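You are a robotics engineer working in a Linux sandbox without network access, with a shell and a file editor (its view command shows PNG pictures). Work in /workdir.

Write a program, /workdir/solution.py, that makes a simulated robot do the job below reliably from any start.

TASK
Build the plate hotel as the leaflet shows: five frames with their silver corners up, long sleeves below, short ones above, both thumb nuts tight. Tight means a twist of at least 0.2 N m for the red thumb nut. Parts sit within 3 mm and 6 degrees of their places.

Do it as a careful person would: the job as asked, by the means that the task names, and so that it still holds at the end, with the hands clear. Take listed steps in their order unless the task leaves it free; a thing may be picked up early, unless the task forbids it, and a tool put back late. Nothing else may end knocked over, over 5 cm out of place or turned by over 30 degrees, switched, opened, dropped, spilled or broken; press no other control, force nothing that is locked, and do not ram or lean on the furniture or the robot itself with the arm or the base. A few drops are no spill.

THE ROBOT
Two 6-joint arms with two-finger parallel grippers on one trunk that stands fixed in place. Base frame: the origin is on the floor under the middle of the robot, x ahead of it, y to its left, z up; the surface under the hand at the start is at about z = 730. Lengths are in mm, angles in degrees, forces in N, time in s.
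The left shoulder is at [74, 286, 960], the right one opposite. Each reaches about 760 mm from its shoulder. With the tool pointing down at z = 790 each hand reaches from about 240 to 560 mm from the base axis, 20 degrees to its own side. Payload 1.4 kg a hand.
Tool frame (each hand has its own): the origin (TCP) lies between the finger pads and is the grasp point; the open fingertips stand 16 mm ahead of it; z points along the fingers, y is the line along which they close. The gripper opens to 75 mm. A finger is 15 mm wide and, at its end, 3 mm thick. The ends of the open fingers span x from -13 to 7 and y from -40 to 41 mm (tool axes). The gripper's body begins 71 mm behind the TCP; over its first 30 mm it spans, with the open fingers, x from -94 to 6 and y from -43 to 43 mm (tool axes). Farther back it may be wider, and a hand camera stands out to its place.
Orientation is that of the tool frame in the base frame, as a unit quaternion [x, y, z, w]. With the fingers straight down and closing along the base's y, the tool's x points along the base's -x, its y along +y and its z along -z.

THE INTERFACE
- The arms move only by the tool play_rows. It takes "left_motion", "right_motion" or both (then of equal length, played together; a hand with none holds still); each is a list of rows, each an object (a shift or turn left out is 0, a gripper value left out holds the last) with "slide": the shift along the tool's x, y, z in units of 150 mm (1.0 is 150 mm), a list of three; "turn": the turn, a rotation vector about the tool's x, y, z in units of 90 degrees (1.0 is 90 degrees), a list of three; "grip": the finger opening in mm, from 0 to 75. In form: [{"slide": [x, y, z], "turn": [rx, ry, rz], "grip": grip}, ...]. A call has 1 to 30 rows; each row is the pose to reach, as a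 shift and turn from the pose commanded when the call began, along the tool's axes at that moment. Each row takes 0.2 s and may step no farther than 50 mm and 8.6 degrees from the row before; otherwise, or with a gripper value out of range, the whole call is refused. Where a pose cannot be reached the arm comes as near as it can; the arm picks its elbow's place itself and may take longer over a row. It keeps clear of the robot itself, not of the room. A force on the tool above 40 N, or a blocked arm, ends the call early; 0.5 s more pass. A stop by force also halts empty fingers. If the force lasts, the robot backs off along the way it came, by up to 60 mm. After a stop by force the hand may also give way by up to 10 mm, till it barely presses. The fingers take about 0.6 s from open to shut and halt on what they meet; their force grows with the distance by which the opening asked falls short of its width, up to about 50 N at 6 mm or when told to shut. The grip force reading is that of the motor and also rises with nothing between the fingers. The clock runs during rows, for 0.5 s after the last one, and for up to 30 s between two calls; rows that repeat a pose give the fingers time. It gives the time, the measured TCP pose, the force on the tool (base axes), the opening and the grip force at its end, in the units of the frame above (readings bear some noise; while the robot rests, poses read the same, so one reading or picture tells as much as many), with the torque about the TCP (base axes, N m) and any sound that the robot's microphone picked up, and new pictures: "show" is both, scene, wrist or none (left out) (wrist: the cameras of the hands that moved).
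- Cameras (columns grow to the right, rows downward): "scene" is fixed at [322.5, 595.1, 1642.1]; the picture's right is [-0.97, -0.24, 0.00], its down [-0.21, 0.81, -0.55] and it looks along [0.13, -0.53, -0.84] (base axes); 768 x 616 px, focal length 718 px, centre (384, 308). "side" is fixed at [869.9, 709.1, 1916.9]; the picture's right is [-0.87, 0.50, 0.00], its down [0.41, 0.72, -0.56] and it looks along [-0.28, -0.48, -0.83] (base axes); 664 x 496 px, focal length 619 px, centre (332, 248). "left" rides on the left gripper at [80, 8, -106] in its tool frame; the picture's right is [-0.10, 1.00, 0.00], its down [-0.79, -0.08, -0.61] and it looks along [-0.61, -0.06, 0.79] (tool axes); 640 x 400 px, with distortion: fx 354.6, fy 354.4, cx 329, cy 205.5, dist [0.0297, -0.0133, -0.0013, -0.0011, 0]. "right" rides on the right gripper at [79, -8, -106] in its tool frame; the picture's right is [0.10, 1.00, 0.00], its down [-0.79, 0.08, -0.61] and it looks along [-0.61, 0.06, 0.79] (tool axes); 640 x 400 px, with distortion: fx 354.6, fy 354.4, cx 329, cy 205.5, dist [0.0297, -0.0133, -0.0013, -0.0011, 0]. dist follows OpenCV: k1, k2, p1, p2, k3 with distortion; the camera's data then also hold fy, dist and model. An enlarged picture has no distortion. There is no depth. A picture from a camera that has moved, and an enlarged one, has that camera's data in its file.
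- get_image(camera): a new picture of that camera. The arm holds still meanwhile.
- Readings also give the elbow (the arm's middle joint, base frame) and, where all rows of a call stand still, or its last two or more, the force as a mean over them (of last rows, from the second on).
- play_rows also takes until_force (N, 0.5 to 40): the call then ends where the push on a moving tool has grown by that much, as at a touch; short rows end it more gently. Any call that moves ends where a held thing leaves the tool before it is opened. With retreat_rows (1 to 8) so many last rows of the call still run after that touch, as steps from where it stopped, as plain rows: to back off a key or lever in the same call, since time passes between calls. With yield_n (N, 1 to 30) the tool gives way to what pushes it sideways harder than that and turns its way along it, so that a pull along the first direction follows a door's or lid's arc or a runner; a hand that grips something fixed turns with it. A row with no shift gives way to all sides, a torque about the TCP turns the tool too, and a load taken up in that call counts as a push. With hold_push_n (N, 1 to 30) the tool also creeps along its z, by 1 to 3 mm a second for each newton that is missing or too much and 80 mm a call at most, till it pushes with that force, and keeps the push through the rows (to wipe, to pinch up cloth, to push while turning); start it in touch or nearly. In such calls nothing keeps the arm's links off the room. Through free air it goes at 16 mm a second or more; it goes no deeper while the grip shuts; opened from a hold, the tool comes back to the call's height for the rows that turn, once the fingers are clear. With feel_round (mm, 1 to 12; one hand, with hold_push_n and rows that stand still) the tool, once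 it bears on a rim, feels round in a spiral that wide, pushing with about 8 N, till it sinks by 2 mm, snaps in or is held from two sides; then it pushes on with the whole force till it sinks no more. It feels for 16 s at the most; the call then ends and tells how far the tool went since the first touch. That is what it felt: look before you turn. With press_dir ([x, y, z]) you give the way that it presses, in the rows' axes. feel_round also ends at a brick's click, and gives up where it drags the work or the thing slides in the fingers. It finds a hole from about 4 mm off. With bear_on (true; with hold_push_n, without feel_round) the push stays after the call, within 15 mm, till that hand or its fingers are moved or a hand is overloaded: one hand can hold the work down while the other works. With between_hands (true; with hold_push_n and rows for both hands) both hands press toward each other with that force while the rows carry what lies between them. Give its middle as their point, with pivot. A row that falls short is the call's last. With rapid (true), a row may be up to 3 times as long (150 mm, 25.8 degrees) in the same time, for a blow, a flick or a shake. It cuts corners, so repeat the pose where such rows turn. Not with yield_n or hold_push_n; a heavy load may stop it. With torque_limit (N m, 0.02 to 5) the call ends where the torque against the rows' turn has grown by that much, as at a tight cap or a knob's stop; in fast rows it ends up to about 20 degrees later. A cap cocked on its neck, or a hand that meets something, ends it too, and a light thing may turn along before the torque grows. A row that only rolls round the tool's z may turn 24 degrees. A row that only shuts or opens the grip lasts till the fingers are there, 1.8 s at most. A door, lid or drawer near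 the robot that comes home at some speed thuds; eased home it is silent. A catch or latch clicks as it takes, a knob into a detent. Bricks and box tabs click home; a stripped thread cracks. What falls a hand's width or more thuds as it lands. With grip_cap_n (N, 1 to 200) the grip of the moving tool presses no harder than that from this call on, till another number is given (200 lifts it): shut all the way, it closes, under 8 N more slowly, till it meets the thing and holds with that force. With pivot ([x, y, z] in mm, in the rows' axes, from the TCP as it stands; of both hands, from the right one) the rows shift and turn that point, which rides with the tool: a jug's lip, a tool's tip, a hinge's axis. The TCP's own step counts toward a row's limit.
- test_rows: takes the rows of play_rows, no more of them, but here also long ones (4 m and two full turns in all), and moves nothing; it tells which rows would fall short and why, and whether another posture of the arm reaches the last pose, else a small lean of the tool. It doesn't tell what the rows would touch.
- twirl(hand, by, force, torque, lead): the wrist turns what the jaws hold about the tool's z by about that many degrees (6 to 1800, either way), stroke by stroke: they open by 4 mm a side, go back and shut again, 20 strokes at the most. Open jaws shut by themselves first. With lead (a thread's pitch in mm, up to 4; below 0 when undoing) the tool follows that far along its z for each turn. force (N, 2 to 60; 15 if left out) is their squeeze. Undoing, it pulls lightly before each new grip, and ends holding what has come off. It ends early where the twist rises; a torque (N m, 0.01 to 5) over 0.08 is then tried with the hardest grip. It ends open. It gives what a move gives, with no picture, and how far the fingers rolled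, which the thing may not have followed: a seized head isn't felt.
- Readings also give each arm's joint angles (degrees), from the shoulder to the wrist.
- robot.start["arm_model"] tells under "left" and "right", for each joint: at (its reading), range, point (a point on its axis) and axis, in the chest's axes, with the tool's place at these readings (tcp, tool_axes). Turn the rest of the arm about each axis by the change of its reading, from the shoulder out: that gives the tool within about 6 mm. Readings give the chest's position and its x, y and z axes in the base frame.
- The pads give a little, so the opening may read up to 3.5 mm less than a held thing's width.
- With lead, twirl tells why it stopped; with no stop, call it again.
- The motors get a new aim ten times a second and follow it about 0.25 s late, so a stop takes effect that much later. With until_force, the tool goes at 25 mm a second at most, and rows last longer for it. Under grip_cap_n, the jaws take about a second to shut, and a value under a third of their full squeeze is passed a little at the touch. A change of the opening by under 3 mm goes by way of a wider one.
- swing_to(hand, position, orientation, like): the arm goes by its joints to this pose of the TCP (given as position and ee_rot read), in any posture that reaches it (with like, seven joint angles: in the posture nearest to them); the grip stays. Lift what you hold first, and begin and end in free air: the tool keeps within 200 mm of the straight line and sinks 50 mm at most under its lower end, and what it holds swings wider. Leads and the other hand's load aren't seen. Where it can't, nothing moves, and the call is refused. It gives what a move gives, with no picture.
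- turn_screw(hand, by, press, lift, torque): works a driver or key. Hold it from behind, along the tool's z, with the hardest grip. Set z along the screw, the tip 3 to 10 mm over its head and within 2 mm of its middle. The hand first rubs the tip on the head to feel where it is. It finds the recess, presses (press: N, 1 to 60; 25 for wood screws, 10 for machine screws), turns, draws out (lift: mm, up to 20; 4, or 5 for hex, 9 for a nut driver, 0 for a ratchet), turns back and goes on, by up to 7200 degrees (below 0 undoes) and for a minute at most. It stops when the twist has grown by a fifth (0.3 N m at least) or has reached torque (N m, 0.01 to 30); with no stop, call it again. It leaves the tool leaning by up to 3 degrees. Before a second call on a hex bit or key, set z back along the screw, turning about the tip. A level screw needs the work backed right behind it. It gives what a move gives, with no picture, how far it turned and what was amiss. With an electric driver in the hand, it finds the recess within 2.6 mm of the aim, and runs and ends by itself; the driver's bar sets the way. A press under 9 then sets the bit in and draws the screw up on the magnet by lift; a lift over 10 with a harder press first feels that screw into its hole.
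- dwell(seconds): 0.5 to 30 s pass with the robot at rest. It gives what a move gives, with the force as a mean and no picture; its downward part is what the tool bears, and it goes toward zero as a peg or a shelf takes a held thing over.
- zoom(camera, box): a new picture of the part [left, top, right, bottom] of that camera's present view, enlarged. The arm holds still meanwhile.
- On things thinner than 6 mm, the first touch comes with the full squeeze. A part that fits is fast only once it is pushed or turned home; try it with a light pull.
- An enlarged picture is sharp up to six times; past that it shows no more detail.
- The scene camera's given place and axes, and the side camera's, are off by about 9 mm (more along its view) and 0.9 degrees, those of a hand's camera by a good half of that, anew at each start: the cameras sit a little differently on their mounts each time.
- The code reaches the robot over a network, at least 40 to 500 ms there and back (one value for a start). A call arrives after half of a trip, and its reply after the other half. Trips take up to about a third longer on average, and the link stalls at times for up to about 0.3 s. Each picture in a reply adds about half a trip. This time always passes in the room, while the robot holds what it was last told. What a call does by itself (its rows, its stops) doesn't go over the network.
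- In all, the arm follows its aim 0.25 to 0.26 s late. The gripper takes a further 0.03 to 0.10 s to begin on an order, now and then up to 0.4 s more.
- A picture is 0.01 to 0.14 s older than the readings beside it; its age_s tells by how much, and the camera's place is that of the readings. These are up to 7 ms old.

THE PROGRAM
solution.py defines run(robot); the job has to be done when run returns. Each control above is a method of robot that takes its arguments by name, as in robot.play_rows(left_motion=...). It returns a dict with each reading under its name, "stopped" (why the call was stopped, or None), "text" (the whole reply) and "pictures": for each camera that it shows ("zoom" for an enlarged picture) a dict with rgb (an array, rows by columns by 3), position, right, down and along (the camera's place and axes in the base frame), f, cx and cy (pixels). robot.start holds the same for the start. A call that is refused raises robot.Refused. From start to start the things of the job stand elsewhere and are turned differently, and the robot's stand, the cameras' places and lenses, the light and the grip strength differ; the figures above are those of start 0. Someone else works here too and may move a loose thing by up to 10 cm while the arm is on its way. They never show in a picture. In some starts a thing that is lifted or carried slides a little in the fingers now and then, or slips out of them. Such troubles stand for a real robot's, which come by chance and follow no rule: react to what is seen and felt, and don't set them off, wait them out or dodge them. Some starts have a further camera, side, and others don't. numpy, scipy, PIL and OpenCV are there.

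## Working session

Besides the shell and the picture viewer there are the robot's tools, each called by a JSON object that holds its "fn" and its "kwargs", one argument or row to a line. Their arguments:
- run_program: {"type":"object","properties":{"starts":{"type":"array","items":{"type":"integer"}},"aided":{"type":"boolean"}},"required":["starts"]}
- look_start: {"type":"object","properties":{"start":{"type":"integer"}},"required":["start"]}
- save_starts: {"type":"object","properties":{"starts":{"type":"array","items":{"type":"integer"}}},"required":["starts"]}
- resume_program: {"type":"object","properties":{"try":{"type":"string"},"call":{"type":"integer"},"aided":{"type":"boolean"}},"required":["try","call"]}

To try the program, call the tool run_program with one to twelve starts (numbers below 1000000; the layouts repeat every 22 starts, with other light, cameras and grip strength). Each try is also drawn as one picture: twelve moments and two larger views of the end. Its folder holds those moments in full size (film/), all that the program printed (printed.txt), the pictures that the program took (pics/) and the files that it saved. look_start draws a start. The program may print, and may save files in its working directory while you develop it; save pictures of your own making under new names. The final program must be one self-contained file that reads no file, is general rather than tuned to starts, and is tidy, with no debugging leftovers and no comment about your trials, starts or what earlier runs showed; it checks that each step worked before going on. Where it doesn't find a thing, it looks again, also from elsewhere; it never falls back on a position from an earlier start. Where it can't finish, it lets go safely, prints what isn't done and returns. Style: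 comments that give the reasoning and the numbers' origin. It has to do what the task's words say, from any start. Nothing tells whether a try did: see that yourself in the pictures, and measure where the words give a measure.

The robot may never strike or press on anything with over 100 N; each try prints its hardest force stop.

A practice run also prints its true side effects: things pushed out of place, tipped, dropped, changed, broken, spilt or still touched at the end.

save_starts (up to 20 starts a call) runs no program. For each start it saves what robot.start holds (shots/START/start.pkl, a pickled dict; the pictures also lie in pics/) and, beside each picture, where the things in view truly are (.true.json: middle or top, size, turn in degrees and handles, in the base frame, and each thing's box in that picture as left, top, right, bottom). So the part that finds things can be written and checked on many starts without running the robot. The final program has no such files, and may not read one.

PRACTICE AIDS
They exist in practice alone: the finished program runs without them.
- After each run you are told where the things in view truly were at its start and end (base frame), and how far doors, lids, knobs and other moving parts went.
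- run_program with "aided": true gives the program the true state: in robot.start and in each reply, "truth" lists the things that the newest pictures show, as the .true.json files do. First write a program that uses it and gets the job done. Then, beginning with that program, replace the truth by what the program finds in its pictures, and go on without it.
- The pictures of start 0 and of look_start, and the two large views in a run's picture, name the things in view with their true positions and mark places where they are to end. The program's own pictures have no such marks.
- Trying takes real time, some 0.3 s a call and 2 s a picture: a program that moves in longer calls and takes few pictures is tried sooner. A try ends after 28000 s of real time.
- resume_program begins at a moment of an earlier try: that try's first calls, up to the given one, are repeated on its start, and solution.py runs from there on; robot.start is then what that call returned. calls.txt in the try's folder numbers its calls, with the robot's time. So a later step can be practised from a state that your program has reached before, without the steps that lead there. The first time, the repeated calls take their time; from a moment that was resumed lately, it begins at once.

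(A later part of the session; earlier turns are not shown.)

```bash
cd /workdir; cat dev/m6.py
```

```text
# ---------------------------------------------------------------- planning

class Mishap(Exception):
    """A step did not go as planned."""


OTHER = {'left': 'right', 'right': 'left'}
# Gaps are told apart up to FAR.  PAD is the middle of the pads' tips in the tool frame, HOVER the
# height above a grasp from which the hand takes its last look and at which it clears standing sleeves.
FAR, PAD, HOVER = 30., np.array([-2.5, 0, 12.]), 55.
# A rod would roll out from between the very tips, so it is held farther in.
PALM = np.array([-7., 0, 4.])
# The room that the finished hotel takes up, and the room round it in which nothing is set down.
TOWER, YARD = (Slab('dark', [(-102 - m, 102 + m, -52 - m, 52 + m, 0, 218)], [], 8) for m in (0, 23))


def beads(a, b, n, radius):
    return np.c_[np.linspace(a, b, n), np.full(n, radius)]


@lru_cache(None)
def hand_balls(side):
    """Balls (x, y, z, radius) in the tool frame that cover the shut hand, and the way in which each opens."""
    finger = np.concatenate([beads((6 - r, y, z), (x + r, y, z), 4, r) for z, x, y, r in (
        (14.5, -10, 1.5, 2.5), (9, -14, 2, 3), (3, -20, 2.5, 3.5), (-4, -26, 3.5, 4.5), (-13, -34, 5, 6),
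        (-24, -43, 8, 8), (-38, -55, 11, 11), (-56, -75, 14, 14))])
    y = 9 * SIGN[side]
    body = np.concatenate([beads((x, -30, -86), (x, 30, -86), 4, 19) for x in (-9, -32, -56, -79)] + [
        beads((0, -38, -63), (0, 38, -63), 6, 10), beads((-44, 0, -115), (-44, 0, -175), 3, 37),
        beads((5, y, -122), (70, y, -122), 7, 10), [(92, y, -122, 18)]])
    opens = np.outer(np.repeat([.5, -.5, 0], [len(finger), len(finger), len(body)]), [0, 1, 0, 0])
    return np.r_[finger, finger * [1, -1, 1, 1], body], opens


def balls(side, q, opening, held=np.zeros((0, 3))):
    """The balls of a hand, the points that it holds, and its arm, for an array of postures."""
    T, places, axes = chain(side, q)
    shut, opens = hand_balls(side)
    own = np.r_[shut + opens * opening, np.c_[held, np.full(len(held), 2)]]
    own = np.dstack([own[:, :3] @ T[:, :3, :3].transpose(0, 2, 1) + T[:, None, :3, 3], np.tile(own[:, 3], (len(q), 1))])
    shoulder, elbow, knuckle, wrist = places[:, 1:5].transpose(1, 0, 2)
    links = ((shoulder + elbow) / 2, elbow, 3, 38), (elbow, knuckle, 7, 42), (knuckle, wrist - 70 * axes[:, 4], 3, 40)
    return np.hstack([own] + [np.dstack([np.linspace(a, b, n, axis=1), np.full((len(q), n), r)]) for a, b, n, r in links])


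def spread(points, poses):
    """Points as balls, at each of an array of poses."""
    X = points @ poses[:, :3, :3].transpose(0, 2, 1) + poses[:, None, :3, 3]
    return np.dstack([X, np.zeros(X.shape[:2])])


class Cloud:
    """Balls as an obstacle."""

    def __init__(self, cloud):
        self.centres, self.radii = cloud[:, :3], cloud[:, 3]
        self.bounds = np.stack([(self.centres.T - self.radii).min(1), (self.centres.T + self.radii).max(1)], -1)

    def distance(self, X):
        return (norm(X[:, None] - self.centres) - self.radii).min(1)


def gap(cloud, shape, T=np.eye(4)):
    """For each row of balls, its least distance from a shape at T."""
    extent = apply(T, corners(*shape.bounds.ravel()))
    reach = cloud[..., 3:] + FAR
    row, column = np.nonzero(((cloud[..., :3] + reach > extent.min(0)) & (cloud[..., :3] - reach < extent.max(0))).all(-1))
    out, near = np.full(len(cloud), FAR), cloud[row, column]
    np.minimum.at(out, row, shape.distance(apply(inv(T), near[:, :3])) - near[:, 3])
    return out


def holding(p, azimuth, tilt):
    """The tool pose that has its pads at p."""
    return tool(p, azimuth, tilt) @ pose(-PAD)


def bearing(side, p):
    """Distance and direction of a place from a shoulder."""
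    d = np.asarray(p)[..., :2] - root(side)[:2]
    return norm(d), np.arctan2(d[..., 1], d[..., 0])


def spun(T, angles):
    """A pose turned about the upright through its origin."""
    return pose(T[:3, 3], about(2, np.asarray(angles, float)) @ T[:3, :3])


def sweep(start, goal, turn):
    """Poses on the way along the table from one place to another, with this turn on the way."""
    t = np.linspace(0, 1, 9)
    return pose(start[:3, 3] + np.outer(t, (goal - start)[:3, 3]), about(2, yaw_of(start) + t * turn))


class Haul:
    """How a hand holds one of the rods to drag the base.  A rod is round, so the hand need not turn with it."""

    def __init__(self, side, end, height, tilt, aside):
        self.side, self.pad, self.tilt, self.aside = side, np.array([end * SPAN, 0, height, 1]), tilt * DEG, aside * DEG

    def poses(self, way, back=0.):
        """Tool poses for poses of the base; with `back`, so many mm before the rod."""
        pads = (way @ self.pad)[..., :3]
        azimuth = bearing(self.side, pads)[1] + self.aside
        return tool(pads - back * about(2, azimuth)[..., 0] + back / 3 * UP, azimuth, self.tilt) @ pose(-PALM)


class Grasp:
    """The tool's pose in a part's frame when it holds it (`held`), and when it comes to take it."""

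    def __init__(self, pad, azimuth, tilt, width, threads, cost=0., askew=0):
        self.held, self.coming = (holding(pad, a * DEG, tilt * DEG) for a in (azimuth, azimuth + askew))
        self.width, self.opening, self.threads, self.cost = width, width + 18 + abs(askew) / 3, threads, cost


@lru_cache(None)
def grasps(kind, side, lying):
    """A tilted hand reaches farther and can follow a part farther down its rod, but its camera hangs lower."""
    if kind == 'frame':
        # Across an ear and the short bar behind it, a frame can't droop and the rod passes between the
        # fingers.  The other grasps only serve to fetch it; one that comes askew turns the frame as it shuts.
        spots = [((75.5, 0, 11), 47, a) for a in (-90, 90)] + [
            ((x, y, z), width, a) for x, y, z, width in ((-38, 39, 10, 16), (0, 39, 10, 16), (38, 39, 10, 16), (86, 0, 8, 31))
            for a in (0, 180)]
        return [Grasp(pad, azimuth, tilt, width, azimuth == -90 * SIGN[side] and not askew,
                      abs(tilt - 38) / 3 + abs(askew) + (width != 47) * abs(pad[0]) / 4, askew)
                for pad, width, azimuth in spots for tilt in (22, 28, 34, 40, 45, 50) for askew in (0, -16, 16)
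                if tilt > 40 or not askew]
    width, height = 2 * SHAPES[kind].radius, {'long': 28, 'short': 16, 'nut': 13}[kind]
    if lying:
        return [Grasp((0, 0, height), 0, tilt, width, tilt <= 100, abs(tilt - 75) / 3) for tilt in range(60, 141, 10)]
    # At the very end of its reach the hand takes a sleeve by its top, with the very tips.
    return [Grasp((0, 0, height), 0, tilt, width, True, abs(tilt - 37) / 2) for tilt in (15, 22, 28, 33, 38, 44, 50, 56)] + [
        Grasp((-2, 0, SHAPES[kind].height - 4), 0, tilt, width, False, tilt / 2) for tilt in (54, 58, 61)]


class Hold:
    """One way to take a part that stands at `stance`: its cost, the arm's balls, the parts in the way."""

    def __init__(self, part, side, grasp, stance, cost, cloud):
        self.part, self.side, self.grasp, self.stance, self.cost, self.cloud = part, side, grasp, stance, cost, cloud
        self.blockers, self.shut_in = [], False


class Planner(World):
    """Chooses grasps, places, viewpoints and ways by reach and by clearance."""

    def base(self):
        return self.loose('base')[0]

    def held(self, side):
        return next((p for p in self.parts if p.holder == side), None)

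    def stack(self):
        return [p for p in self.parts if isinstance(p.holder, Part)]

    def end(self, side):
        """Each arm serves the rod on its own side; this is the way to that rod along the base's x."""
        return np.sign(self.where(self.base())[1, 0]) * SIGN[side]

    def top(self, side):
        """How high the base and what is stacked on it reach at a side's rod."""
        return SHAPES['base'].height + sum(p.shape.height for p in self.stack() if p.rest[0, 3] * self.end(side) > -9)

    def seat(self, kind, side, foot, azimuth=0.):
        """A part's pose on a side's rod, its foot so high above the table, held from this azimuth."""
        T = self.where(self.base()) @ pose([0, 0, foot], about(2, (self.end(side) < 0) * np.pi))
        return T if kind == 'frame' else pose(apply(T, [SPAN, 0, 0]), about(2, np.asarray(azimuth, float)))

    def postures(self, side, T):
        """Joint angles for tool poses, and a cost that grows toward the ends of reach and is endless beyond."""
        q, room = ik(side, T)
        read = q - self.x[self.slots[side, 'zero']]
        spare = np.minimum(read - LOW, HIGH - read).min(-1) / DEG
        cost = 60 / np.maximum(room, 1) + 40 / np.maximum(spare, 1) + 8 * q[..., 4] ** 2
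        return q, np.where((room > 2.5) & (spare > 4) & (abs(q[..., 4]) < 75 * DEG), cost, np.inf)

    def cloud(self, side, q):
        """Balls of an arm with what it now holds."""
        part = self.held(side)
        held = [] if part is None else [apply(inv(self.where(side)) @ self.where(part), part.shape.skin)]
        return balls(side, q, self.arms[side].opening, *held)

    def room_gap(self, cloud):
        """Distance from the table, from the walls and the leaflet as they stand about the peg plate, and from the trunk."""
        x, y, z = apply(inv(self.room()), cloud[..., :3]).transpose(2, 0, 1)
        leaflet = np.hypot(np.maximum(335 + z / 5 - x, 0), np.maximum(-130 - y, 0))
        gaps = [z, 515 - abs(y), leaflet, box_distance(cloud[..., :3], TRUNK) - 12]
        return np.minimum((np.min(gaps, 0) - cloud[..., 3]).min(1), FAR)

    def clearance(self, cloud, but=(), arm=None):
        """Distance from the room, from all parts that no hand holds, and from an arm as it stands."""
        gaps = [gap(cloud, p.shape, self.where(p)) for p in self.parts if p.holder not in SIGN and p not in but]
        if arm:
            gaps.append(gap(cloud, Cloud(self.cloud(arm, self.joints(arm)[None])[0] + [0, 0, 0, 12])))
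        return np.min([self.room_gap(cloud)] + gaps, 0)

    def route(self, side, goal):
        """The shortest clear way to a posture, by a raised and drawn-in posture near each end."""
        ends, stops = np.array([self.joints(side), goal]), []
        clear = lambda q: self.clearance(self.cloud(side, q), arm=OTHER[side])
        moves = np.array(np.meshgrid([0, -50, -110, -190], [0, -70, 70], [0, 40, 90, 160, 250])).reshape(3, -1).T
        for q in ends:
            vias = pose(moves @ about(2, q[0]).T) @ fk(side, q)
            vias, cost = self.postures(side, np.r_[vias[1:], tool(vias[:, :3, 3], q[0], 25 * DEG)])
            vias = vias[np.isfinite(cost)]
            stops.append(np.r_[[q], vias[clear(vias) > 12]])
        least, tips = clear(ends), fk(side, ends)[:, :3, 3]

        @lru_cache(None)
        def shortfall(a, b):
            """The way should keep 22 mm clear, except near its ends, where it must only not come closer."""
            q = paced(side, np.array([a, b]), 14.)
            wanted = (least - 2 + .25 * norm(fk(side, q)[:, None, :3, 3] - tips)).min(1).clip(None, 22)
            return ((wanted - clear(q)) / wanted.clip(4)).max()

        paths = np.stack(np.broadcast_arrays(ends[0], stops[0][:, None], stops[1], goal), 2).reshape(-1, 4, 6)
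        paths = paths[norm(np.diff(paths, axis=1) * [2, 2, 1.5, 1, 1, .7]).sum(1).argsort()[:2500]]
        for leeway in (0, .4, .8):
            for path in paths:
                if all(shortfall(tuple(path[i]), tuple(path[i + 1])) <= leeway for i in (0, 2, 1)):
                    return path
        raise Mishap('there is no clear way for the %s arm' % side)

    def lying(self, part):
        return abs(self.where(part)[2, 2]) < .7

    def stances(self, part, side):
        """The poses that a part may be taken to stand at, as it looks alike in all of them."""
        T, middle = self.where(part), self.middle(part)
        if part.kind == 'frame':
            return spun(T, [0, np.pi])
        if self.lying(part):
            turns = about(2, np.arctan2(T[1, 2], T[0, 2]) + np.array([0, np.pi])) @ about(1, np.pi / 2)
        else:
            turns = about(2, bearing(side, middle)[1] + np.arange(-105, 106, 15) * DEG)
        return pose(middle - part.shape.height / 2 * turns[..., 2], turns)

    def holds(self, part):
        """All ways in which a hand can reach a loose part without meeting anything fixed."""
        out = []
        for side in SIGN:
            stances = self.stances(part, side)
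            for grasp in grasps(part.kind, side, self.lying(part)):
                q, cost = self.postures(side, np.array([stances, pose(HOVER * UP) @ stances]) @ grasp.coming)
                for i in np.flatnonzero(np.isfinite(cost.sum(0))):
                    out.append(Hold(part, side, grasp, stances[i], grasp.cost + cost[:, i].max(),
                                    balls(side, q[:, i], grasp.opening).reshape(-1, 4)))
        if not out:
            return []
        cloud = np.array([hold.cloud for hold in out])
        fixed = np.minimum(self.room_gap(cloud), gap(cloud, part.shape, self.where(part)) + 3)
        for other in self.parts:
            if other is not part and other.holder not in SIGN:
                gaps = gap(cloud, other.shape, self.where(other))
                if other.kind == 'plate':
                    fixed = np.minimum(fixed, gaps)
                for i in np.flatnonzero(gaps < 12):
                    out[i].cost += 12 - max(gaps[i], 0)
                    if other.kind == 'base' or other.holder is not None:
                        out[i].shut_in |= gaps[i] < 8
                    elif gaps[i] < 3 and other.kind != 'plate':
                        out[i].blockers.append(other)
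        for hold, least in zip(out, fixed):
            hold.cost += 2 * max(5 - least, 0) + 100 * len(hold.blockers)
        return sorted((hold for hold, least in zip(out, fixed) if least > .5), key=lambda hold: hold.cost)

    def threading(self, kind, side, held, width):
        """The cost of putting a part that is held so on a side's rod, and the azimuth to do it from."""
        azimuths = bearing(side, self.seat('nut', side, 0)[:3, 3])[1] + np.array([0, -12, 12]) * DEG
        seats = np.array([self.seat(kind, side, ROD_TOP + h, a) for a in azimuths for h in (24, -10)])
        q, cost = self.postures(side, seats @ held)
        cost = cost.reshape(-1, 2).max(1) + np.where(self.clearance(balls(side, q[1::2], width + 16)) > 0, 0, np.inf)
        if kind == 'nut':
            stroke = np.ptp(self.stroke(side, held))
            cost += 25 / stroke ** 2 if stroke > 50 * DEG else np.inf
        return cost.min(), azimuths[cost.argmin()]

    def stroke(self, side, held):
        """The azimuths between which a hand can turn a nut on its rod, the anticlockwise one first."""
        azimuths = bearing(side, self.seat('nut', side, 0)[:3, 3])[1] + np.arange(-75, 76, 5) * DEG
        q, cost = self.postures(side, self.seat('nut', side, ROD_TOP - 5, azimuths) @ held)
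        bad = (cost > 25) | (self.clearance(balls(side, q, 44), but=self.stack()) < 4)
        first, last = (np.argmax(np.r_[half[1:], True]) for half in (bad[15:], bad[15::-1]))
        return azimuths[15 + first], azimuths[15 - last]

    def depth(self, side, held, kind, azimuth, opening):
        """The least height of its foot to which a hand can follow a part down its rod."""
        feet = np.linspace(ROD_TOP - 10, self.top(side) + .5, 30)
        q, cost = self.postures(side, np.array([self.seat(kind, side, foot, azimuth) for foot in feet]) @ held)
        bad = np.isinf(cost) | (self.clearance(balls(side, q, opening)) < 3)
        return feet[np.argmax(np.r_[bad[1:], True])]

    def best_hold(self, part, side):
        """The cheapest way for a side to take a part and thread it, with its cost."""
        known, best = {}, (np.inf, None)
        for hold in self.holds(part):
            if hold.side == side and hold.grasp.threads and not hold.shut_in and hold.cost < best[0]:
                if hold.grasp not in known:
                    known[hold.grasp] = self.threading(part.kind, side, hold.grasp.held, hold.grasp.width)[0]
                best = min(best, (hold.cost + known[hold.grasp], hold), key=lambda option: option[0])
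        return best

    def fetching(self, part):
        """The ways to take a part only to put it elsewhere."""
        return [hold for hold in self.holds(part) if not hold.shut_in]

    def spot(self, hold, sides, keep):
        """A free place for a part at which this hold can set it down, and from which one of the sides can thread it.

        `keep` lists further shapes, with their poses, that it has to stay clear of."""
        part, side = hold.part, hold.side
        middle = hold.stance @ [0, 0, part.shape.height / 2, 1]
        rise = part.shape.radius if self.lying(part) else part.shape.height / 2
        grid = np.stack(np.meshgrid(np.arange(220, 640, 20.), np.arange(-480, 481, 20.), TABLE + rise), -1).reshape(-1, 3)
        poses = pose(grid[self.on_table(grid, 25), None], about(2, np.arange(24) * 15 * DEG)) @ shifted(hold.stance, -middle[:3])
        poses = poses.reshape(-1, 4, 4)
        q, cost = self.postures(side, poses @ hold.grasp.held)
        # A part is easiest to take some 420 mm from the shoulder, a frame across the arm, a lying sleeve along it.
        for served in sides:
            distance, direction = bearing(served, poses[:, :3, 3])
            axis = poses[:, :2, 2 if self.lying(part) else 1]
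            askew = abs(wrap(np.arctan2(axis[:, 1], axis[:, 0]) - direction, np.pi)) / DEG
            cost += (abs(distance - 420) / 5 + askew / 3 * (self.lying(part) or part.kind == 'frame')) / len(sides)
        cost += norm(poses[:, :3, 3] - hold.stance[:3, 3]) / 40
        poses, q, cost = (a[np.isfinite(cost)] for a in (poses, q, cost))
        skin = spread(part.shape.skin, poses)
        others = keep + [(p.shape, self.where(p)) for p in self.parts if p.holder is None and p is not part]
        free = np.min([gap(skin, *other) for other in others], 0)
        cost += (FAR - free) + np.where((free > 14) & self.on_table(skin[..., :3], 15).all(1), 0, np.inf)
        order = np.argsort(cost)[:min(np.isfinite(cost).sum(), 600)]
        order = order[self.clearance(balls(side, q[order], hold.grasp.opening), but=[part]) > .5]
        was, tried = part.rest, []
        try:
            for T in poses[order]:
                if len(tried) < 30 and not any(abs(T - old).max() < 1 and abs(T - old)[:3, :3].max() < .5 for old in tried):
                    part.rest = T @ inv(twist(self.x[self.slots[part]]))
                    if min(self.best_hold(part, served)[0] for served in sides) < 90:
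                        return T
                    tried.append(T)
        finally:
            part.rest = was
        return None

    def station(self):
        """The way along which to drag the base, with the hands' hauls, and the parts to fetch away before that.

        Where the base may stay there are no hauls."""
        start, room = self.where(self.base()), self.room()
        goals = [flat(room[0, 3] + x, y, yaw * DEG)
                 for x in (115, 145, 180) for y in range(-120, 121, 30) for yaw in (72, 90, 108)]
        turns = [(T, wrap(yaw_of(T) + half - yaw_of(start))) for T in goals for half in (0, np.pi)]
        ways = np.array([sweep(start, start, 0)] + [sweep(start, T, turn) for T, turn in turns if abs(turn) < 115 * DEG])
        cost, chores = np.zeros(len(ways)), [[] for _ in ways]
        for i, T in enumerate(ways[:, -1]):
            rods = sorted(apply(T, [(end * SPAN, 0, 0) for end in BOTH]), key=lambda p: -p[1])
            # Beyond 560 mm from its shoulder a hand has no room to turn a nut; it takes frames square to the base.
            far = max(bearing(side, rod)[0] for side, rod in zip(SIGN, rods))
            askew = abs(wrap(yaw_of(T) - np.pi / 2, np.pi)) / DEG
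            cost[i] = max(far - 500, 0) + 2 * askew + 300 * (far > 565 or askew > 20)
        cost[1:] += 110 + 40 * len(self.stack()) + norm(ways[1:, -1] - start)[:, :3].sum(1) / 20
        for part in self.loose('plate', 'frame', 'long', 'short', 'nut'):
            gaps = TOWER.distance(spread(apply(self.where(part), part.shape.skin), inv(ways.reshape(-1, 4, 4)))[..., :3])
            gaps = gaps.min(1).reshape(len(ways), -1)
            swept = gaps.min(1) < np.minimum(10, gaps[:, 0] - 2)
            if part.kind == 'plate':
                cost[swept] = np.inf
                continue
            holds = self.holds(part)
            now = min([hold.cost for hold in holds if not hold.shut_in], default=np.inf)
            cloud = np.array([hold.cloud for hold in holds[::len(holds) // 40 + 1]])
            for i in np.flatnonzero(np.isfinite(cost)):
                if swept[i] or holds and gap(cloud, TOWER, ways[i, -1]).max() < 10:
                    cost[i] += min(20 + now / 2, 900)
                    chores[i].append((now, part))
        for i in cost.argsort()[:np.isfinite(cost).sum()]:
            first = [part for now, part in sorted(chores[i], key=lambda chore: chore[0]) if now < np.inf]
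            hauls = self.hauls(ways[i], first) if i else None
            if hauls or i == 0:
                say('station', i, ways[i, -1, :2, 3], yaw_of(ways[i, -1]) / DEG, cost[i], 'best', cost.min(), 'stay', cost[0], [(p.kind, self.where(p)[:2, 3].round(), round(c, 0)) for c, p in chores[i]])  # DEV
                return ways[i], hauls, first

    def hauls(self, way, but):
        """How both hands can drag the base along a way, once the parts `but` are gone; None if they can't.

        The lower they hold the rods the less the base tips, but the nearer the cameras come to the table."""
        options, own = {side: [] for side in SIGN}, [self.base()] + self.stack()
        heights = [h for h in (90, 110, 135, 165, 195) if h > max(map(self.top, SIGN)) + 25]
        for side in SIGN:
            for height, tilt, aside in product(heights, (42, 50, 58, 64), (-20, 0, 20)):
                haul = Haul(side, np.sign(way[-1, 1, 0]) * SIGN[side], height, tilt, aside)
                q, cost = self.postures(side, np.r_[haul.poses(way[:1], 45), haul.poses(way), haul.poses(way[-1:], 45)])
                if np.isfinite(cost).all():
                    cloud = balls(side, q, 40)
                    if min(gap(c[None], SHAPES['base'], T)[0] for c, T in zip(cloud[1:], way)) > 5:
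                        spare = self.clearance(cloud, but + own).min()
                        options[side].append((cost.max() + height / 4 + 3 * max(15 - spare, 0), haul, cloud, spare))
        pairs = product(*([option for option in options[side] if option[3] > 6] for side in SIGN))
        for a, b in sorted(pairs, key=lambda pair: pair[0][0] + pair[1][0])[:150]:
            if all(gap(x[None], Cloud(y))[0] > 20 for x, y in zip(a[2], b[2])):
                return a[1], b[1]
        return None

    def viewpoint(self, side, points, busy):
        """A posture from which a side's camera sees the points well, across the line of the other, busy hand."""
        aim, worker = points.mean(0), self.cloud(OTHER[side], busy[None])[0]
        azimuth, rise, distance, pitch, aside = (a.ravel() for a in np.meshgrid(
            np.arange(24) * 15 * DEG, np.array([18, 30, 44]) * DEG, [240, 300, 370], np.array([16, 28]) * DEG,
            np.array([-18, 0, 18]) * DEG))
        # The camera looks 38 degrees off the fingers, which fill the far half of its picture.
        eyes = aim - distance[:, None] * tool(aim, azimuth, np.pi / 2 - rise)[:, :3, 2]
        T = tool(eyes, azimuth + aside, np.pi / 2 - rise - pitch) @ pose(-self.mounts[side][:3, 3])
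        q, cost = self.postures(side, T)
        line = fk(OTHER[side], busy)[:3, :3] @ [0, 1, 0]
        cost += distance / 12 + rise / DEG / 4 + 15 * abs(aside) - 40 * (about(2, azimuth)[:, :, 0] @ line) ** 2
        q, cost, T, eyes = (a[np.isfinite(cost)] for a in (q, cost, T, eyes))
        cloud = balls(side, q, 75)
        cost += np.where(np.minimum(self.clearance(cloud), gap(cloud, Cloud(worker + [0, 0, 0, 20]))) > 25, 0, np.inf)
        shown = self.views_of(side, T, points) & ~self.behind(eyes, points, worker[worker[:, 3] > 2])
        cost += 80 * (1 - shown.mean(1))
        if not np.isfinite(cost).any():
            raise Mishap('the %s hand finds no place to look from' % side)
        return q[cost.argmin()]

    def views_of(self, side, T, points):
        """Which points a hand's camera has in its picture from each tool pose; it sees 42 by 29 degrees to each side."""
        X = spread(points, inv(T @ self.mounts[side]))
        return (abs(X[..., :2]) < X[..., 2:3] * [.8, .5]).all(-1)

    @staticmethod
    def behind(eyes, points, cloud):
        """Which points the balls hide from each eye."""
        rays = (points - eyes[:, None])[:, :, None]
        to = (cloud[:, :3] - eyes[:, None])[:, None]
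        t = np.clip((rays * to).sum(-1) / (rays * rays).sum(-1), 0, 1)
        return (norm(to - t[..., None] * rays) < cloud[:, 3]).any(-1)
```

```bash
cd /workdir; cat dev/m5.py; cat dev/dbg.py; cat mk.sh
```

```text
# ---------------------------------------------------------------- finding things

CELL = 3.5
GROUND = np.stack(np.meshgrid(np.arange(170, 920, CELL), np.arange(-640, 600, CELL), TABLE + 7, indexing='ij'), -1)[:, :, 0]
# The peg plate lies across the table, right in front of the robot.
PLATE_AREA = (GROUND[..., 0] > 230) & (GROUND[..., 0] < 560) & (abs(GROUND[..., 1]) < 180)


@lru_cache(None)
def stencils(kind):
    """Yaws, and for each a flat part from above: weights that sum to 1 where it is dark, to -1 next to that."""
    shape, steps = SHAPES[kind], np.arange(-38, 39) * CELL
    X = np.stack(np.meshgrid(steps, steps, shape.height, indexing='ij'), -1)[:, :, 0]
    yaws, out = np.arange(84, 97, 2) * DEG if kind == 'plate' else np.arange(24) * np.pi / 24, []
    for yaw in yaws:
        d = shape.distance(X @ about(2, yaw))
        dark, light = d == 0, (d > 3) & (d < 18)
        if kind == 'plate':
            dark = (d > 0) & (d < CELL)
            light = (d < 14) & ~dark
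        out.append(np.float32(dark / dark.sum() - light / light.sum()))
    return yaws, out


def flat_guesses(view, eye, hidden, kind):
    """Poses at which the picture, laid onto the table, looks like a flat part of this kind."""
    X = apply(inv(eye), GROUND)
    uv = view.px(X)
    known = view.inside(uv) & (X[..., 2] > 50) & (sample(np.float32(hidden), uv) == 0)
    if known.sum() < 500:
        return []
    level = sample(view.mix('dark'), uv)
    level = np.uint8(np.where(known, level, np.percentile(level[known], 60)))
    if kind == 'plate':
        # It is hardly lighter than the table, but a thin dark seam runs round it.
        like = np.clip(cv2.morphologyEx(level, cv2.MORPH_BLACKHAT, np.ones((5, 5))) / (level + 1.) / .1, 0, 1)
    else:
        table = cv2.blur(cv2.dilate(cv2.medianBlur(level, 7), np.ones((41, 41))), (41, 41))
        like = np.clip((.75 - level / (table + 1.)) / .25, 0, 1) - .5
    yaws, masks = stencils(kind)
    scores = np.array([cv2.filter2D(np.float32(like * known), -1, mask) for mask in masks])
    best = scores.max(0)
    likely = (best > .25) & PLATE_AREA if kind == 'plate' else best > .55
    peaks = sorted(np.argwhere(likely & (best == cv2.dilate(best, np.ones((17, 17))))), key=lambda p: -best[tuple(p)])
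    return [flat(*GROUND[i, j, :2], yaws[scores[:, i, j].argmax()]) for i, j in peaks[:6]]


def blobs(view, colour):
    """Convex outlines of the patches of a colour; the picture's median counts as white."""
    rgb = view.mix('steel') + 10
    r, g, b = np.log(rgb / np.median(rgb[::4, ::4], (0, 1))).transpose(2, 0, 1)
    mask = {'blue': (b - r > .35) & (b - g > .17), 'yellow': (g - b > .27) & (r - g < .7 * (g - b)) & (r - g > .03),
            'red': (r - g > .35) & (g - b < .3)}[colour]
    patches = cv2.findContours(np.uint8(mask), cv2.RETR_EXTERNAL, cv2.CHAIN_APPROX_NONE)[0]
    return [np.float32(cv2.convexHull(p)[:, 0]) for p in patches if cv2.contourArea(p) > 25]


def barrel_guesses(view, eye, hidden, kind, floor):
    """Poses, standing or lying, that explain the patches of a small part's colour."""
    shape, found = SHAPES[kind], []
    turns = np.r_[[np.eye(3)], about(2, np.arange(12) * np.pi / 12) @ about(1, np.pi / 2)]
    for blob in blobs(view, shape.colour):
        moments = cv2.moments(blob)
        middle = np.array([moments['m10'], moments['m01']]) / moments['m00']
        ray, options = eye[:3, :3] @ view.ray(middle), []
        if ray[2] > -.2 or hidden[int(middle[1]), int(middle[0])] or not view.inside(blob, 2).all():
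            continue
        for R in turns:
            rise = shape.height / 2 if R[2, 2] > .5 else shape.radius
            at = lambda z: eye[:3, 3] + ray * (z + rise - eye[2, 3]) / ray[2]
            T = pose(at(floor(at(TABLE + 3))) - shape.height / 2 * R[:, 2], R)
            drawn = cv2.convexHull(np.float32(view.px(apply(inv(eye) @ T, np.concatenate(shape.hulls)))))
            common = cv2.intersectConvexConvex(drawn, blob)[0]
            # Most parts stand, so standing wins a near tie.
            options.append((common / (cv2.contourArea(drawn) + moments['m00'] - common) + .03 * R[2, 2], T))
        overlap, T = max(options, key=lambda o: o[0])
        if overlap > .6:
            found.append(T)
    return found


KIT = {'base': 1, 'frame': 5, 'long': 4, 'short': 4, 'nut': 2}


class World(Belief):
    """The belief, kept in step with what pictures show: parts turn up, move and vanish."""

    def middle(self, part):
        return apply(self.where(part), [0, 0, part.shape.height / 2])

    def room(self):
        """The peg plate's place, by which the table and all around it are known; None till it is found."""
        plates = self.loose('plate')
        return flat(*self.where(plates[0])[:2, 3], wrap(yaw_of(self.where(plates[0])) + np.pi / 2, np.pi)) if plates else None

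    def on_table(self, p, margin=0.):
        """The table as measured from the peg plate, less the corner in which the leaflet stands."""
        x, y, _ = np.moveaxis(apply(inv(self.room()), p), -1, 0)
        return (x > margin - 125) & (abs(y) < 490 - margin) & (x < np.where(y > -130 - margin, 335, 500) - margin)

    def floor(self, p):
        """Height of what lies under a point: the table, or the top of a flat thing."""
        return max([TABLE] + [TABLE + part.shape.height for part in self.loose('plate', 'base')
                              if (abs(apply(inv(self.where(part)), p)[:2]) < part.shape.bounds[:2, 1]).all()])

    def survey(self, view):
        """Measure all parts in a view, and look for new ones.  Gives the parts that it showed."""
        eye, seen = self.where(view), []
        # Large near parts go first: they set the camera's pose right for the small ones.
        for part in sorted(self.parts, key=lambda p: (p.shape.colour != 'dark', norm(self.middle(p) - eye[:3, 3]))):
            if part.holder is None or part.holder in SIGN:
                fit = self.see(view, part)
                if fit.taken:
                    seen.append(part)
                    part.votes = min(part.votes + 1, 2)
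                elif fit.share > .6 and seen and part.holder is None:
                    part.votes -= 1
        for kind in ('plate', *KIT):
            if kind not in ('plate', 'base') or not any(p in seen or p.votes == 2 for p in self.loose(kind)):
                seen += self.discover(view, kind, seen)
        self.parts = [p for p in self.parts if p.votes > 0]
        return seen

    def discover(self, view, kind, seen):
        """Add the parts of a kind that a view shows besides those seen; each replaces what was thought to be there."""
        eye, found = self.where(view), []
        known = [p for p in self.parts if p.kind != 'plate' and (p in seen or p.holder is not None)]
        hidden = np.isfinite(self.depths(view, [p for p in known if p.shape.colour == SHAPES[kind].colour]))
        small = isinstance(SHAPES[kind], Barrel)
        for T in barrel_guesses(view, eye, hidden, kind, self.floor) if small else flat_guesses(view, eye, hidden, kind):
            if self.room() is not None and not self.on_table(T[:3, 3], -10):
                continue
            part, parts = Part(kind), self.parts
            size = 20 if small else 70
            self.parts = [p for p in parts if p in known or p in found or p.kind == 'plate' != kind or p.kind == 'base' != kind
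                          or not (p.kind == kind and kind in ('plate', 'base') or norm(self.middle(p) - T[:3, 3]) < size and
                                  isinstance(p.shape, Barrel) == small)]
            self.put(part, T, (40, 1.5 if small else .1, 10, 1.5 if small else .05))
            fit = self.see(view, part, .72, self.doubt(part, 4, 1, 4, 1))
            if fit.taken:
                found.append(part)
                if kind in ('plate', 'base'):
                    break
            else:
                self.parts = parts
        return found


import pickle,time,os
np.set_printoptions(precision=2,suppress=True,linewidth=220,legacy='1.25')
LOG=[];NPIC=[0];FITS=[];TRUTH=[];NOW=[0];T0=time.process_time()
OUT=[None]
def say(*a):
    if OUT[0] is None: OUT[0]=open('say.txt','w')
    print('%6.1f'%NOW[0],*[round(float(x),2) if isinstance(x,(float,np.floating)) else x for x in a],file=OUT[0],flush=True)
def log(rig):
    NOW[0]=rig.reply['t']
    LOG.append(dict(t=rig.reply['t'],stopped=rig.reply['stopped'],**{s:dict(q=a.q,cmd=a.command,way=a.way,lead=a.lead(a.q),open=a.opening,load=a.load,moved=a.moved,F=rig.reply[s+'_ft_force'],M=rig.reply[s+'_wrist_torque']) for s,a in rig.arms.items()}))
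    txt=rig.reply['text']
    for w in ('thud','crack','click','short','Sound','sound'):
        if w in txt: say('  TEXT',txt[max(0,txt.find(w)-60):txt.find(w)+140].replace('\n',' | '));break
def finish(job):
    pickle.dump(LOG,open('log.pkl','wb'));say('END cpu',time.process_time()-T0);print('stack',len(job.world.stack()),'tight',job.tight,'t',job.reply['t'])
KIND={'hotel base':'base','plate frame':'frame','long sleeve':'long','short sleeve':'short','red thumb nut':'nut'}
HALFH={'base':107,'frame':9,'long':20,'short':12,'nut':8,'plate':3}
def show(rig,view,name=''):
    B=rig.world
    txt=' '.join('%s%s%.2f/%.2f'%('rod' if isinstance(f,RodFit) else p.kind[:2],'' if f.taken else '!',f.good,f.share) for p,f in FITS if f.share>.15 and (name or p.holder in SIGN or not f.taken))
    draw(B,view,view.camera+name)
    if TRUTH and (name or view.camera in SIGN):
        for k,e,t in compare(B,TRUTH,True)[0]:
            if e is not None and (k=='base' or t['centre'][2]>775): txt+=' |%s %s'%(k,e)
    say('    pic',NPIC[0],view.camera,name,txt)
def draw(B,view,name=None,hulls=False,save=True):
    im=cv2.resize((255*(view.rgb/255.)**.7).astype(np.uint8),None,fx=2,fy=2,interpolation=cv2.INTER_CUBIC)
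    if hulls: im[cv2.resize(np.uint8(np.isfinite(B.depths(view,[]))),None,fx=2,fy=2)>0,0]=200
    for p,f in FITS:
        if not hasattr(f,'trace'): continue
        uv=f.trace.uv if hasattr(f,'rod') else view.px(apply(f.T,f.trace.X))
        for u,m in zip(uv,f.met): cv2.circle(im,tuple(int(v) for v in (u*2+.5)*16),16,((0,255,0) if f.taken else (255,160,0)) if m else (255,0,0),-1,cv2.LINE_AA,4)
        cv2.putText(im,'%s %.2f/%.2f'%(p.kind[:2],f.good,f.share),tuple(int(v) for v in uv.mean(0)*2+[12,-12]),0,.5,(255,0,255),1,cv2.LINE_AA)
    FITS.clear()
    if save: NPIC[0]+=1;cv2.imwrite('d%03d_%s.jpg'%(NPIC[0],name or view.camera),im[...,::-1],[cv2.IMWRITE_JPEG_QUALITY,75])
    return im
def compare(B,truth,held=False):
    """match parts to truth; returns text"""
    out=[];left=[p for p in B.parts if not held or p.kind=='base' or p.holder in SIGN]
    for t in truth:
        k=KIND.get(t['name']);L=[p for p in left if p.kind==k]
        d=lambda p:apply(B.where(p),[0,0,HALFH[k]])-t['centre']
        p=min(L,key=lambda p:norm(d(p))) if L else None
        if p is None or norm(d(p))>(15 if held else 40): out.append((k,None,t));continue
        left.remove(p);T=B.where(p)
        out.append((k,np.r_[d(p),wrap(yaw_of(T)/DEG-t['yaw'],180) if k in('frame','base') else np.arccos(abs(T[2,2]))/DEG-t['tilt']],t))
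    return out,[p for p in left if p.kind!='plate']
#!/bin/bash
cd /workdir/dev; for n in "$@"; do cat $n.py; done > ../solution.py; python3 -m py_compile ../solution.py; date
```

```bash
cd /workdir; sed -n 1,290p dev/m3.py
```

```text
# ---------------------------------------------------------------- shapes

def corners(x0, x1, y0, y1, z0, z1):
    return np.array([(x, y, z) for x in (x0, x1) for y in (y0, y1) for z in (z0, z1)], float)


def prism(radius, z0, z1, x=0.):
    a = np.arange(12) * np.pi / 6
    return np.array([(x + radius * np.cos(b), radius * np.sin(b), z) for b in a for z in (z0, z1)])


def box_distance(X, box):
    return norm(np.maximum(np.maximum(box[..., 0] - X, X - box[..., 1]), 0))


def crossing(eye, X, boxes):
    """Where each ray from the eye through a point enters each box, as a share of the way; inf if it misses."""
    t = (boxes - eye[:, None]) / (X - eye + 1e-9)[:, None, :, None]
    enters, leaves = t.min(3).max(2), t.max(3).min(2)
    return np.where((enters < leaves) & (leaves > 0), enters, np.inf)


def contour(X, A, B, eye):
    """Which edge points, between faces of normals A and B, lie on the outline seen from the eye.

    Gives them with their tangents, turned so that the outside is to the same hand for all."""
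    ray = X - eye
    a, b = (A * ray).sum(1), (B * ray).sum(1)
    along = np.cross(A, B) * np.sign(a)[:, None]
    top = (A[:, 2] > .9) & (a < 0) | (B[:, 2] > .9) & (b < 0)
    return a * b < 0, along, top


def flanks(eye, x, radius, heights):
    """Outline of the side of an upright cylinder at (x, 0)."""
    spread = np.arccos(min(1., radius / np.hypot(eye[0] - x, eye[1])))
    sides = np.repeat([-1, 1], len(heights))
    a = np.arctan2(eye[1], eye[0] - x) + sides * spread
    X = np.c_[x + radius * np.cos(a), radius * np.sin(a), np.tile(heights, 2)]
    return X, -sides[:, None] * UP, sides != 0


class Slab:
    """A part made of boxes.  The `trim` boxes are of steel: they hide outline but have none."""

    def __init__(self, colour, boxes, trim, margin):
        self.colour, self.height = colour, boxes[0][5]
        self.boxes = np.sort(np.reshape(boxes + trim, (-1, 3, 2)), 2).astype(float)
        self.bounds = np.stack([self.boxes[..., 0].min(0), self.boxes[..., 1].max(0)], -1)
        self.hulls = [corners(*b) for b in boxes + trim]
        self.trim = np.arange(len(self.boxes)) >= len(boxes)
        edges = []
        for box in self.boxes[~self.trim]:
            for k in np.flatnonzero(np.ptp(box, axis=1) >= 15):
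                i, j = (k + 1) % 3, (k + 2) % 3
                for t in np.linspace(box[k, 0] + margin, box[k, 1] - margin, int(np.ptp(box[k]) / 4)):
                    for a, b in np.ndindex(2, 2):
                        e = np.zeros((3, 3))
                        e[0, [k, i, j]], e[1, i], e[2, j] = (t, box[i, a], box[j, b]), 2 * a - 1, 2 * b - 1
                        edges.append(e)
        self.edges = np.transpose(edges, (1, 0, 2))
        self.skin = self.edges[0][::7]

    def distance(self, X):
        return box_distance(X[..., None, :], self.boxes).min(-1)

    def outline(self, eye):
        seen, along, top = contour(*self.edges, eye)
        X, along, top = self.edges[0][seen], along[seen], top[seen]
        out = np.cross(along, X - eye)
        out /= norm(out)[:, None]
        beside, beyond, within = (np.isfinite(crossing(eye, X + k * out, self.boxes)) for k in (.3, 2, -1.5))
        free = ~(beside | beyond | within & self.trim).any(1)
        return X[free], along[free], top[free]


class Barrel:
    """A turned part that stands on its origin, as tiers of (radius, foot, top), the widest first."""

    def __init__(self, colour, *tiers):
        self.colour, self.tiers, (self.radius, _, self.height) = colour, tiers, tiers[0]
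        self.hulls = [prism(*tier) for tier in tiers]
        self.bounds = np.array([[-self.radius, self.radius]] * 2 + [[0, self.height]])
        self.boxes, self.skin = self.bounds[None] * [[.9], [.9], [1]], np.concatenate(self.hulls)[::3]

    def distance(self, X):
        return np.hypot(np.maximum(norm(X[..., :2]) - self.radius, 0), box_distance(X[..., 2:], self.bounds[2:]))

    def outline(self, eye):
        ring, pieces = about(2, np.arange(36) * 10 * DEG)[:, :, 0], []
        for tier in self.tiers:
            radius, foot, top = tier
            X = np.r_[ring * radius + foot * UP, ring * radius + top * UP]
            seen, *rim = contour(X, np.r_[ring, ring], np.repeat([-UP, UP], 36, 0), eye)
            sides = flanks(eye, 0, radius, np.arange(foot + 2, top - 1, 2.))
            piece = [np.r_[a[seen], b] for a, b in zip([X] + rim, sides)]
            for other in set(self.tiers) - {tier}:
                ray = piece[0] - eye
                nearest = -(ray[:, :2] @ eye[:2]) / (ray[:, :2] ** 2).sum(1)
                t = np.clip(nearest, *np.sort((np.array(other[1:])[:, None] - eye[2]) / ray[:, 2], 0))
                piece = [a[norm(eye[:2] + t[:, None] * ray[:, :2]) > other[0] + .3] for a in piece]
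            pieces.append(piece)
        return [np.concatenate(a) for a in zip(*pieces)]


class Rod:
    """The bare length of one of the base's rods."""

    def __init__(self, x, foot):
        self.x, self.heights = x, np.arange(ROD_TOP - 3, foot + 1, -1.)

    def outline(self, eye):
        return flanks(eye, self.x, ROD_RADIUS, self.heights)


class Fingers:
    """The fingers at an opening: their outline in the hand's own camera, in the tool frame."""
    colour = 'dark'
    # Straight stretches of one finger's outline, y counted from its pad.
    LINES = np.array([[(5.1, 3.3, 13), (5.1, 6.8, -6.3)], [(5.1, 8.9, -13.8), (5.4, 22.2, -46.2)],
                      [(-49.7, 2.1, -32.2), (-13, -.12, 9)], [(-4.3, -.2, 15.7), (1.4, .2, 17)],
                      [(4.2, 1.2, 17.3), (4.5, 1.7, 17.3)]])

    def __init__(self, opening):
        self.opening = opening

    def outline(self, eye):
        X = np.concatenate([np.linspace(a, b, n) for (a, b), n in zip(self.LINES, (10, 16, 16, 4, 2))])
        along = np.repeat(self.LINES[:, 1] - self.LINES[:, 0], (10, 16, 16, 4, 2), 0)
        X, along = X + [0, self.opening / 2, 0], along / norm(along)[:, None]
        return np.r_[X, X * [1, -1, 1]], np.r_[along, along * [-1, 1, -1]], np.ones(2 * len(X), bool)


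def hand_hulls(side, opening):
    """Convex pieces of a hand in its tool frame: fingers, body, wrist, camera stalk, camera."""
    levels = [corners(-9, 6, 0, 3, 17, 17), corners(-31, 6, 0, 7.7, -10, -10),
              corners(-68, 6, 1, 25, -52, -52), corners(-88, 6, 1, 25, -71, -71)]
    finger = [np.r_[a[::2], b[::2]] + [0, opening / 2, 0] for a, b in zip(levels, levels[1:])]
    y = 9 * SIGN[side]
    return finger + [h * [1, -1, 1] for h in finger] + [
        corners(-6, 6, -45, 45, -71, -55), corners(-94, 6, -45, 45, -101, -71), prism(36, -200, -101, -44),
        corners(-10, 85, y - 7, y + 7, -129, -115), corners(75, 108, y - 15, y + 15, -139, -105)]


# Sizes of the kit in mm, as measured in close pictures.  The rods and a frame's holes are SPAN
# to either side of the middle.  The white peg plate is fixed to the table and no part of the job.
SPAN, ROD_RADIUS, ROD_TOP = 84., 4., 214.
BOTH = (-1, 1)
SHAPES = {
    'base': Slab('dark', [(-102, 102, -52, 52, 0, 14)],
                 [(s * SPAN - 4, s * SPAN + 4, -4, 4, 14, ROD_TOP) for s in BOTH], 8),
    'frame': Slab('dark', [b for s in BOTH for b in ((-68, 68, 31 * s, 47 * s, 6, 12), (52 * s, 68 * s, -47, 47, 6, 12),
                                                     (68 * s, 99 * s, -15.5, 15.5, 0, 12))],
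                  [b for s in BOTH for u in BOTH for b in ((54 * s, 68 * s, 44 * u, 47 * u, 12, 18),
                                                           (65 * s, 68 * s, 33 * u, 47 * u, 12, 18))], 3.5),
    'plate': Slab('white', [(-99, 99, -44, 44, 5.8, 6)],
                  [(x - 3, x + 3, 23 * s, 29 * s, 6, 16) for x in (-81, -27, 27, 81) for s in BOTH], 8),
    'long': Barrel('blue', (9., 0., 40.)), 'short': Barrel('yellow', (9., 0., 24.)),
    'nut': Barrel('red', (13.6, 5., 16.), (8.25, 0., 5.))}
# The robot's own trunk, a table-like plate behind the work.
TRUNK = np.array([[-100., 175.], [-430., 430.], [810., 895.]])


# ---------------------------------------------------------------- pictures

# Mixes of red, green and blue in which a part of the named colour is darker than all around it.
MIXES = {'dark': (1 / 3, 1 / 3, 1 / 3), 'white': (-.6, -.6, -.6), 'blue': (1, 0, -.55), 'yellow': (-.32, -.32, 1),
         'red': (-.55, 1, 0), 'steel': np.eye(3)}


def sample(image, uv):
    """The image at any array of pixel places."""
    shape = uv.shape[:-1]
    rows = np.resize(uv.astype(np.float32), (int(np.prod(shape)) // 1024 + 1, 1024, 2))
    values = cv2.remap(image, rows, None, cv2.INTER_LINEAR, borderMode=cv2.BORDER_REPLICATE)
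    return values.reshape((-1,) + image.shape[2:])[:int(np.prod(shape))].reshape(shape + image.shape[2:])


class View:
    def __init__(self, camera, picture):
        self.camera, self.rgb, self.dist = camera, picture['rgb'], picture.get('dist')
        self.f = np.array([picture['f'], picture.get('fy', picture['f'])])
        self.c = np.array([picture['cx'], picture['cy']]) - .5
        self.size = np.array(self.rgb.shape[1::-1])
        axes = np.array([picture['right'], picture['down'], picture['along']]).T
        self.given = pose(picture['position'], Rotation.from_matrix(axes).as_matrix())
        self.mixes = {}

    def mix(self, colour):
        if colour not in self.mixes:
            self.mixes[colour] = cv2.GaussianBlur(np.float32(self.rgb) @ np.float32(MIXES[colour]), (0, 0), .7)
        return self.mixes[colour]

    def bend(self, u):
        if self.dist is None:
            return u
        k1, k2, p1, p2, _ = self.dist
        x, y = u[..., 0], u[..., 1]
        r = np.minimum(x * x + y * y, 2)
        g = 1 + k1 * r + k2 * r * r
        return np.stack([x * g + 2 * p1 * x * y + p2 * (r + 2 * x * x),
                         y * g + p1 * (r + 2 * y * y) + 2 * p2 * x * y], -1)

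    def px(self, X):
        """Pixels of points in the camera's frame."""
        return self.bend(X[..., :2] / np.maximum(X[..., 2:], 5)) * self.f + self.c

    def ray(self, uv):
        u = (np.asarray(uv, float) - self.c) / self.f
        return np.append(2 * u - self.bend(u), 1)

    def inside(self, uv, border=4):
        return ((uv > border) & (uv < self.size - border)).all(-1)

    def grain(self, T):
        """How many pixels an edge of a part at T is unsure by: half a pixel of blur, 0.08 mm of shape."""
        return .5 + .08 * self.f[0] / norm(T[:3, 3])

    def depths(self, hulls):
        """Rough depth picture of convex pieces given in the camera's frame, each grown by two pixels."""
        depth = np.full(self.rgb.shape[:2], np.inf, np.float32)
        for hull in sorted((h for h in hulls if h[:, 2].max() > 20), key=lambda h: -h[:, 2].mean()):
            # What reaches behind the camera is cut off just before it.
            a, b = hull[hull[:, 2] > 20, None], hull[hull[:, 2] <= 20]
            hull = np.r_[a[:, 0], (a + (b - a) * (a[..., 2:] - 20) / (a - b)[..., 2:]).reshape(-1, 3)]
            outline = cv2.convexHull(np.clip(self.px(hull), -3e4, 3e4).round().astype(np.int32))
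            cv2.fillConvexPoly(depth, outline, float(hull[:, 2].min()))
        return cv2.erode(depth, np.ones((5, 5), np.uint8))


class Trace:
    """The visible outline of a shape at pose T in the camera's frame, and how it moves with T."""

    def __init__(self, view, shape, T, hidden):
        X, along, top = shape.outline(inv(T)[:3, 3])
        Y = apply(T, X)
        uv = view.px(Y)
        keep = view.inside(uv) & (Y[:, 2] > 20)
        keep[keep] = ~hidden(Y[keep])
        self.share, self.X, self.uv, self.top = keep.sum() / max(1, len(keep)), X[keep], uv[keep], top[keep]
        d = view.px(apply(T, self.X + .2 * along[keep])) - self.uv
        self.normal = d[:, ::-1] * [1, -1] / (norm(d)[:, None] + 1e-9)
        steps = np.diag([.1] * 3 + [1e-3] * 3)
        self.flow = np.stack([(view.px(apply(T @ twist(e), self.X)) - self.uv) / e.sum() for e in steps], -1)
        self.J = np.einsum('nk,nkj->nj', self.normal, self.flow)


def rough_fit(view, shape, trace, S):
    """Grid search along the three ways in which the outline is least sure; S is the pose's covariance."""
    L = np.linalg.cholesky(S)
    pick = np.linspace(0, len(trace.X) - 1, min(len(trace.X), 90)).astype(int)
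    flow = trace.flow[pick] @ L
    power, modes = np.linalg.eigh(np.einsum('nki,nkj->ij', flow, flow) / len(pick))
    sigma, modes = np.sqrt(power[-3:]), modes[:, -3:]
    if sigma[-1] < 1.5:
        return np.zeros(6), 4.
    step = max(2., sigma[-1] / 6)
    axes = [np.arange(-n, n + 1) * step / s for s, n in zip(sigma, 3.2 * sigma // step)]
    grid = np.stack(np.meshgrid(*axes), -1).reshape(-1, 3)
    grid = grid[norm(grid) < 3.3]
    image = view.mix(shape.colour)
    image = np.log(image + 30) if shape.colour == 'dark' else image / 60
    slope = np.dstack(np.gradient(cv2.GaussianBlur(image, (0, 0), .8 * step))[::-1]) * step
    found = sample(slope, trace.uv[pick] + np.einsum('nkj,gj->gnk', flow @ modes, grid))
    score = np.clip((found * trace.normal[pick]).sum(-1), -.1, .2).mean(1) - .001 * norm(grid) ** 2
    return L @ modes @ grid[score.argmax()], 2.5 * step


def edge_offsets(view, shape, trace, reach, shaded):
    """How far outward of each outline point the picture's edge lies, and its strength."""
    s = np.arange(-reach - 1, reach + 1.01, .5)
    level = sample(view.mix(shape.colour), trace.uv[:, None] + s[:, None] * trace.normal[:, None])
    merit = slope = level[:, 2:] - level[:, :-2]
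    if shape.colour == 'dark':
        # Where a part meets the table its shadow smears the edge outward; the relative slope is truer.
        slope = np.where(shaded[:, None], slope * 80 / (10 + level[:, 1:-1]), slope)
        merit = slope / (30 + level[:, :-2])
    i = (merit * np.exp(-.5 * (s[1:-1] / (reach + 1)) ** 2))[:, 1:-1].argmax(1) + 1
    row = np.arange(len(i))
    for _ in range(2):
        i = np.clip(i + (slope[row, i + 1] > slope[row, i]) - (slope[row, i - 1] > slope[row, i]), 1, len(s) - 4)
    a, b, c = slope[row, i - 1], slope[row, i], slope[row, i + 1]
    return s[1:-1][i] + .5 * np.clip(.5 * (a - c) / np.minimum(a - 2 * b + c, -1e-3), -1, 1), b


class Fit:
    """A shape fitted to a picture's edges, from pose T with covariance S.
```

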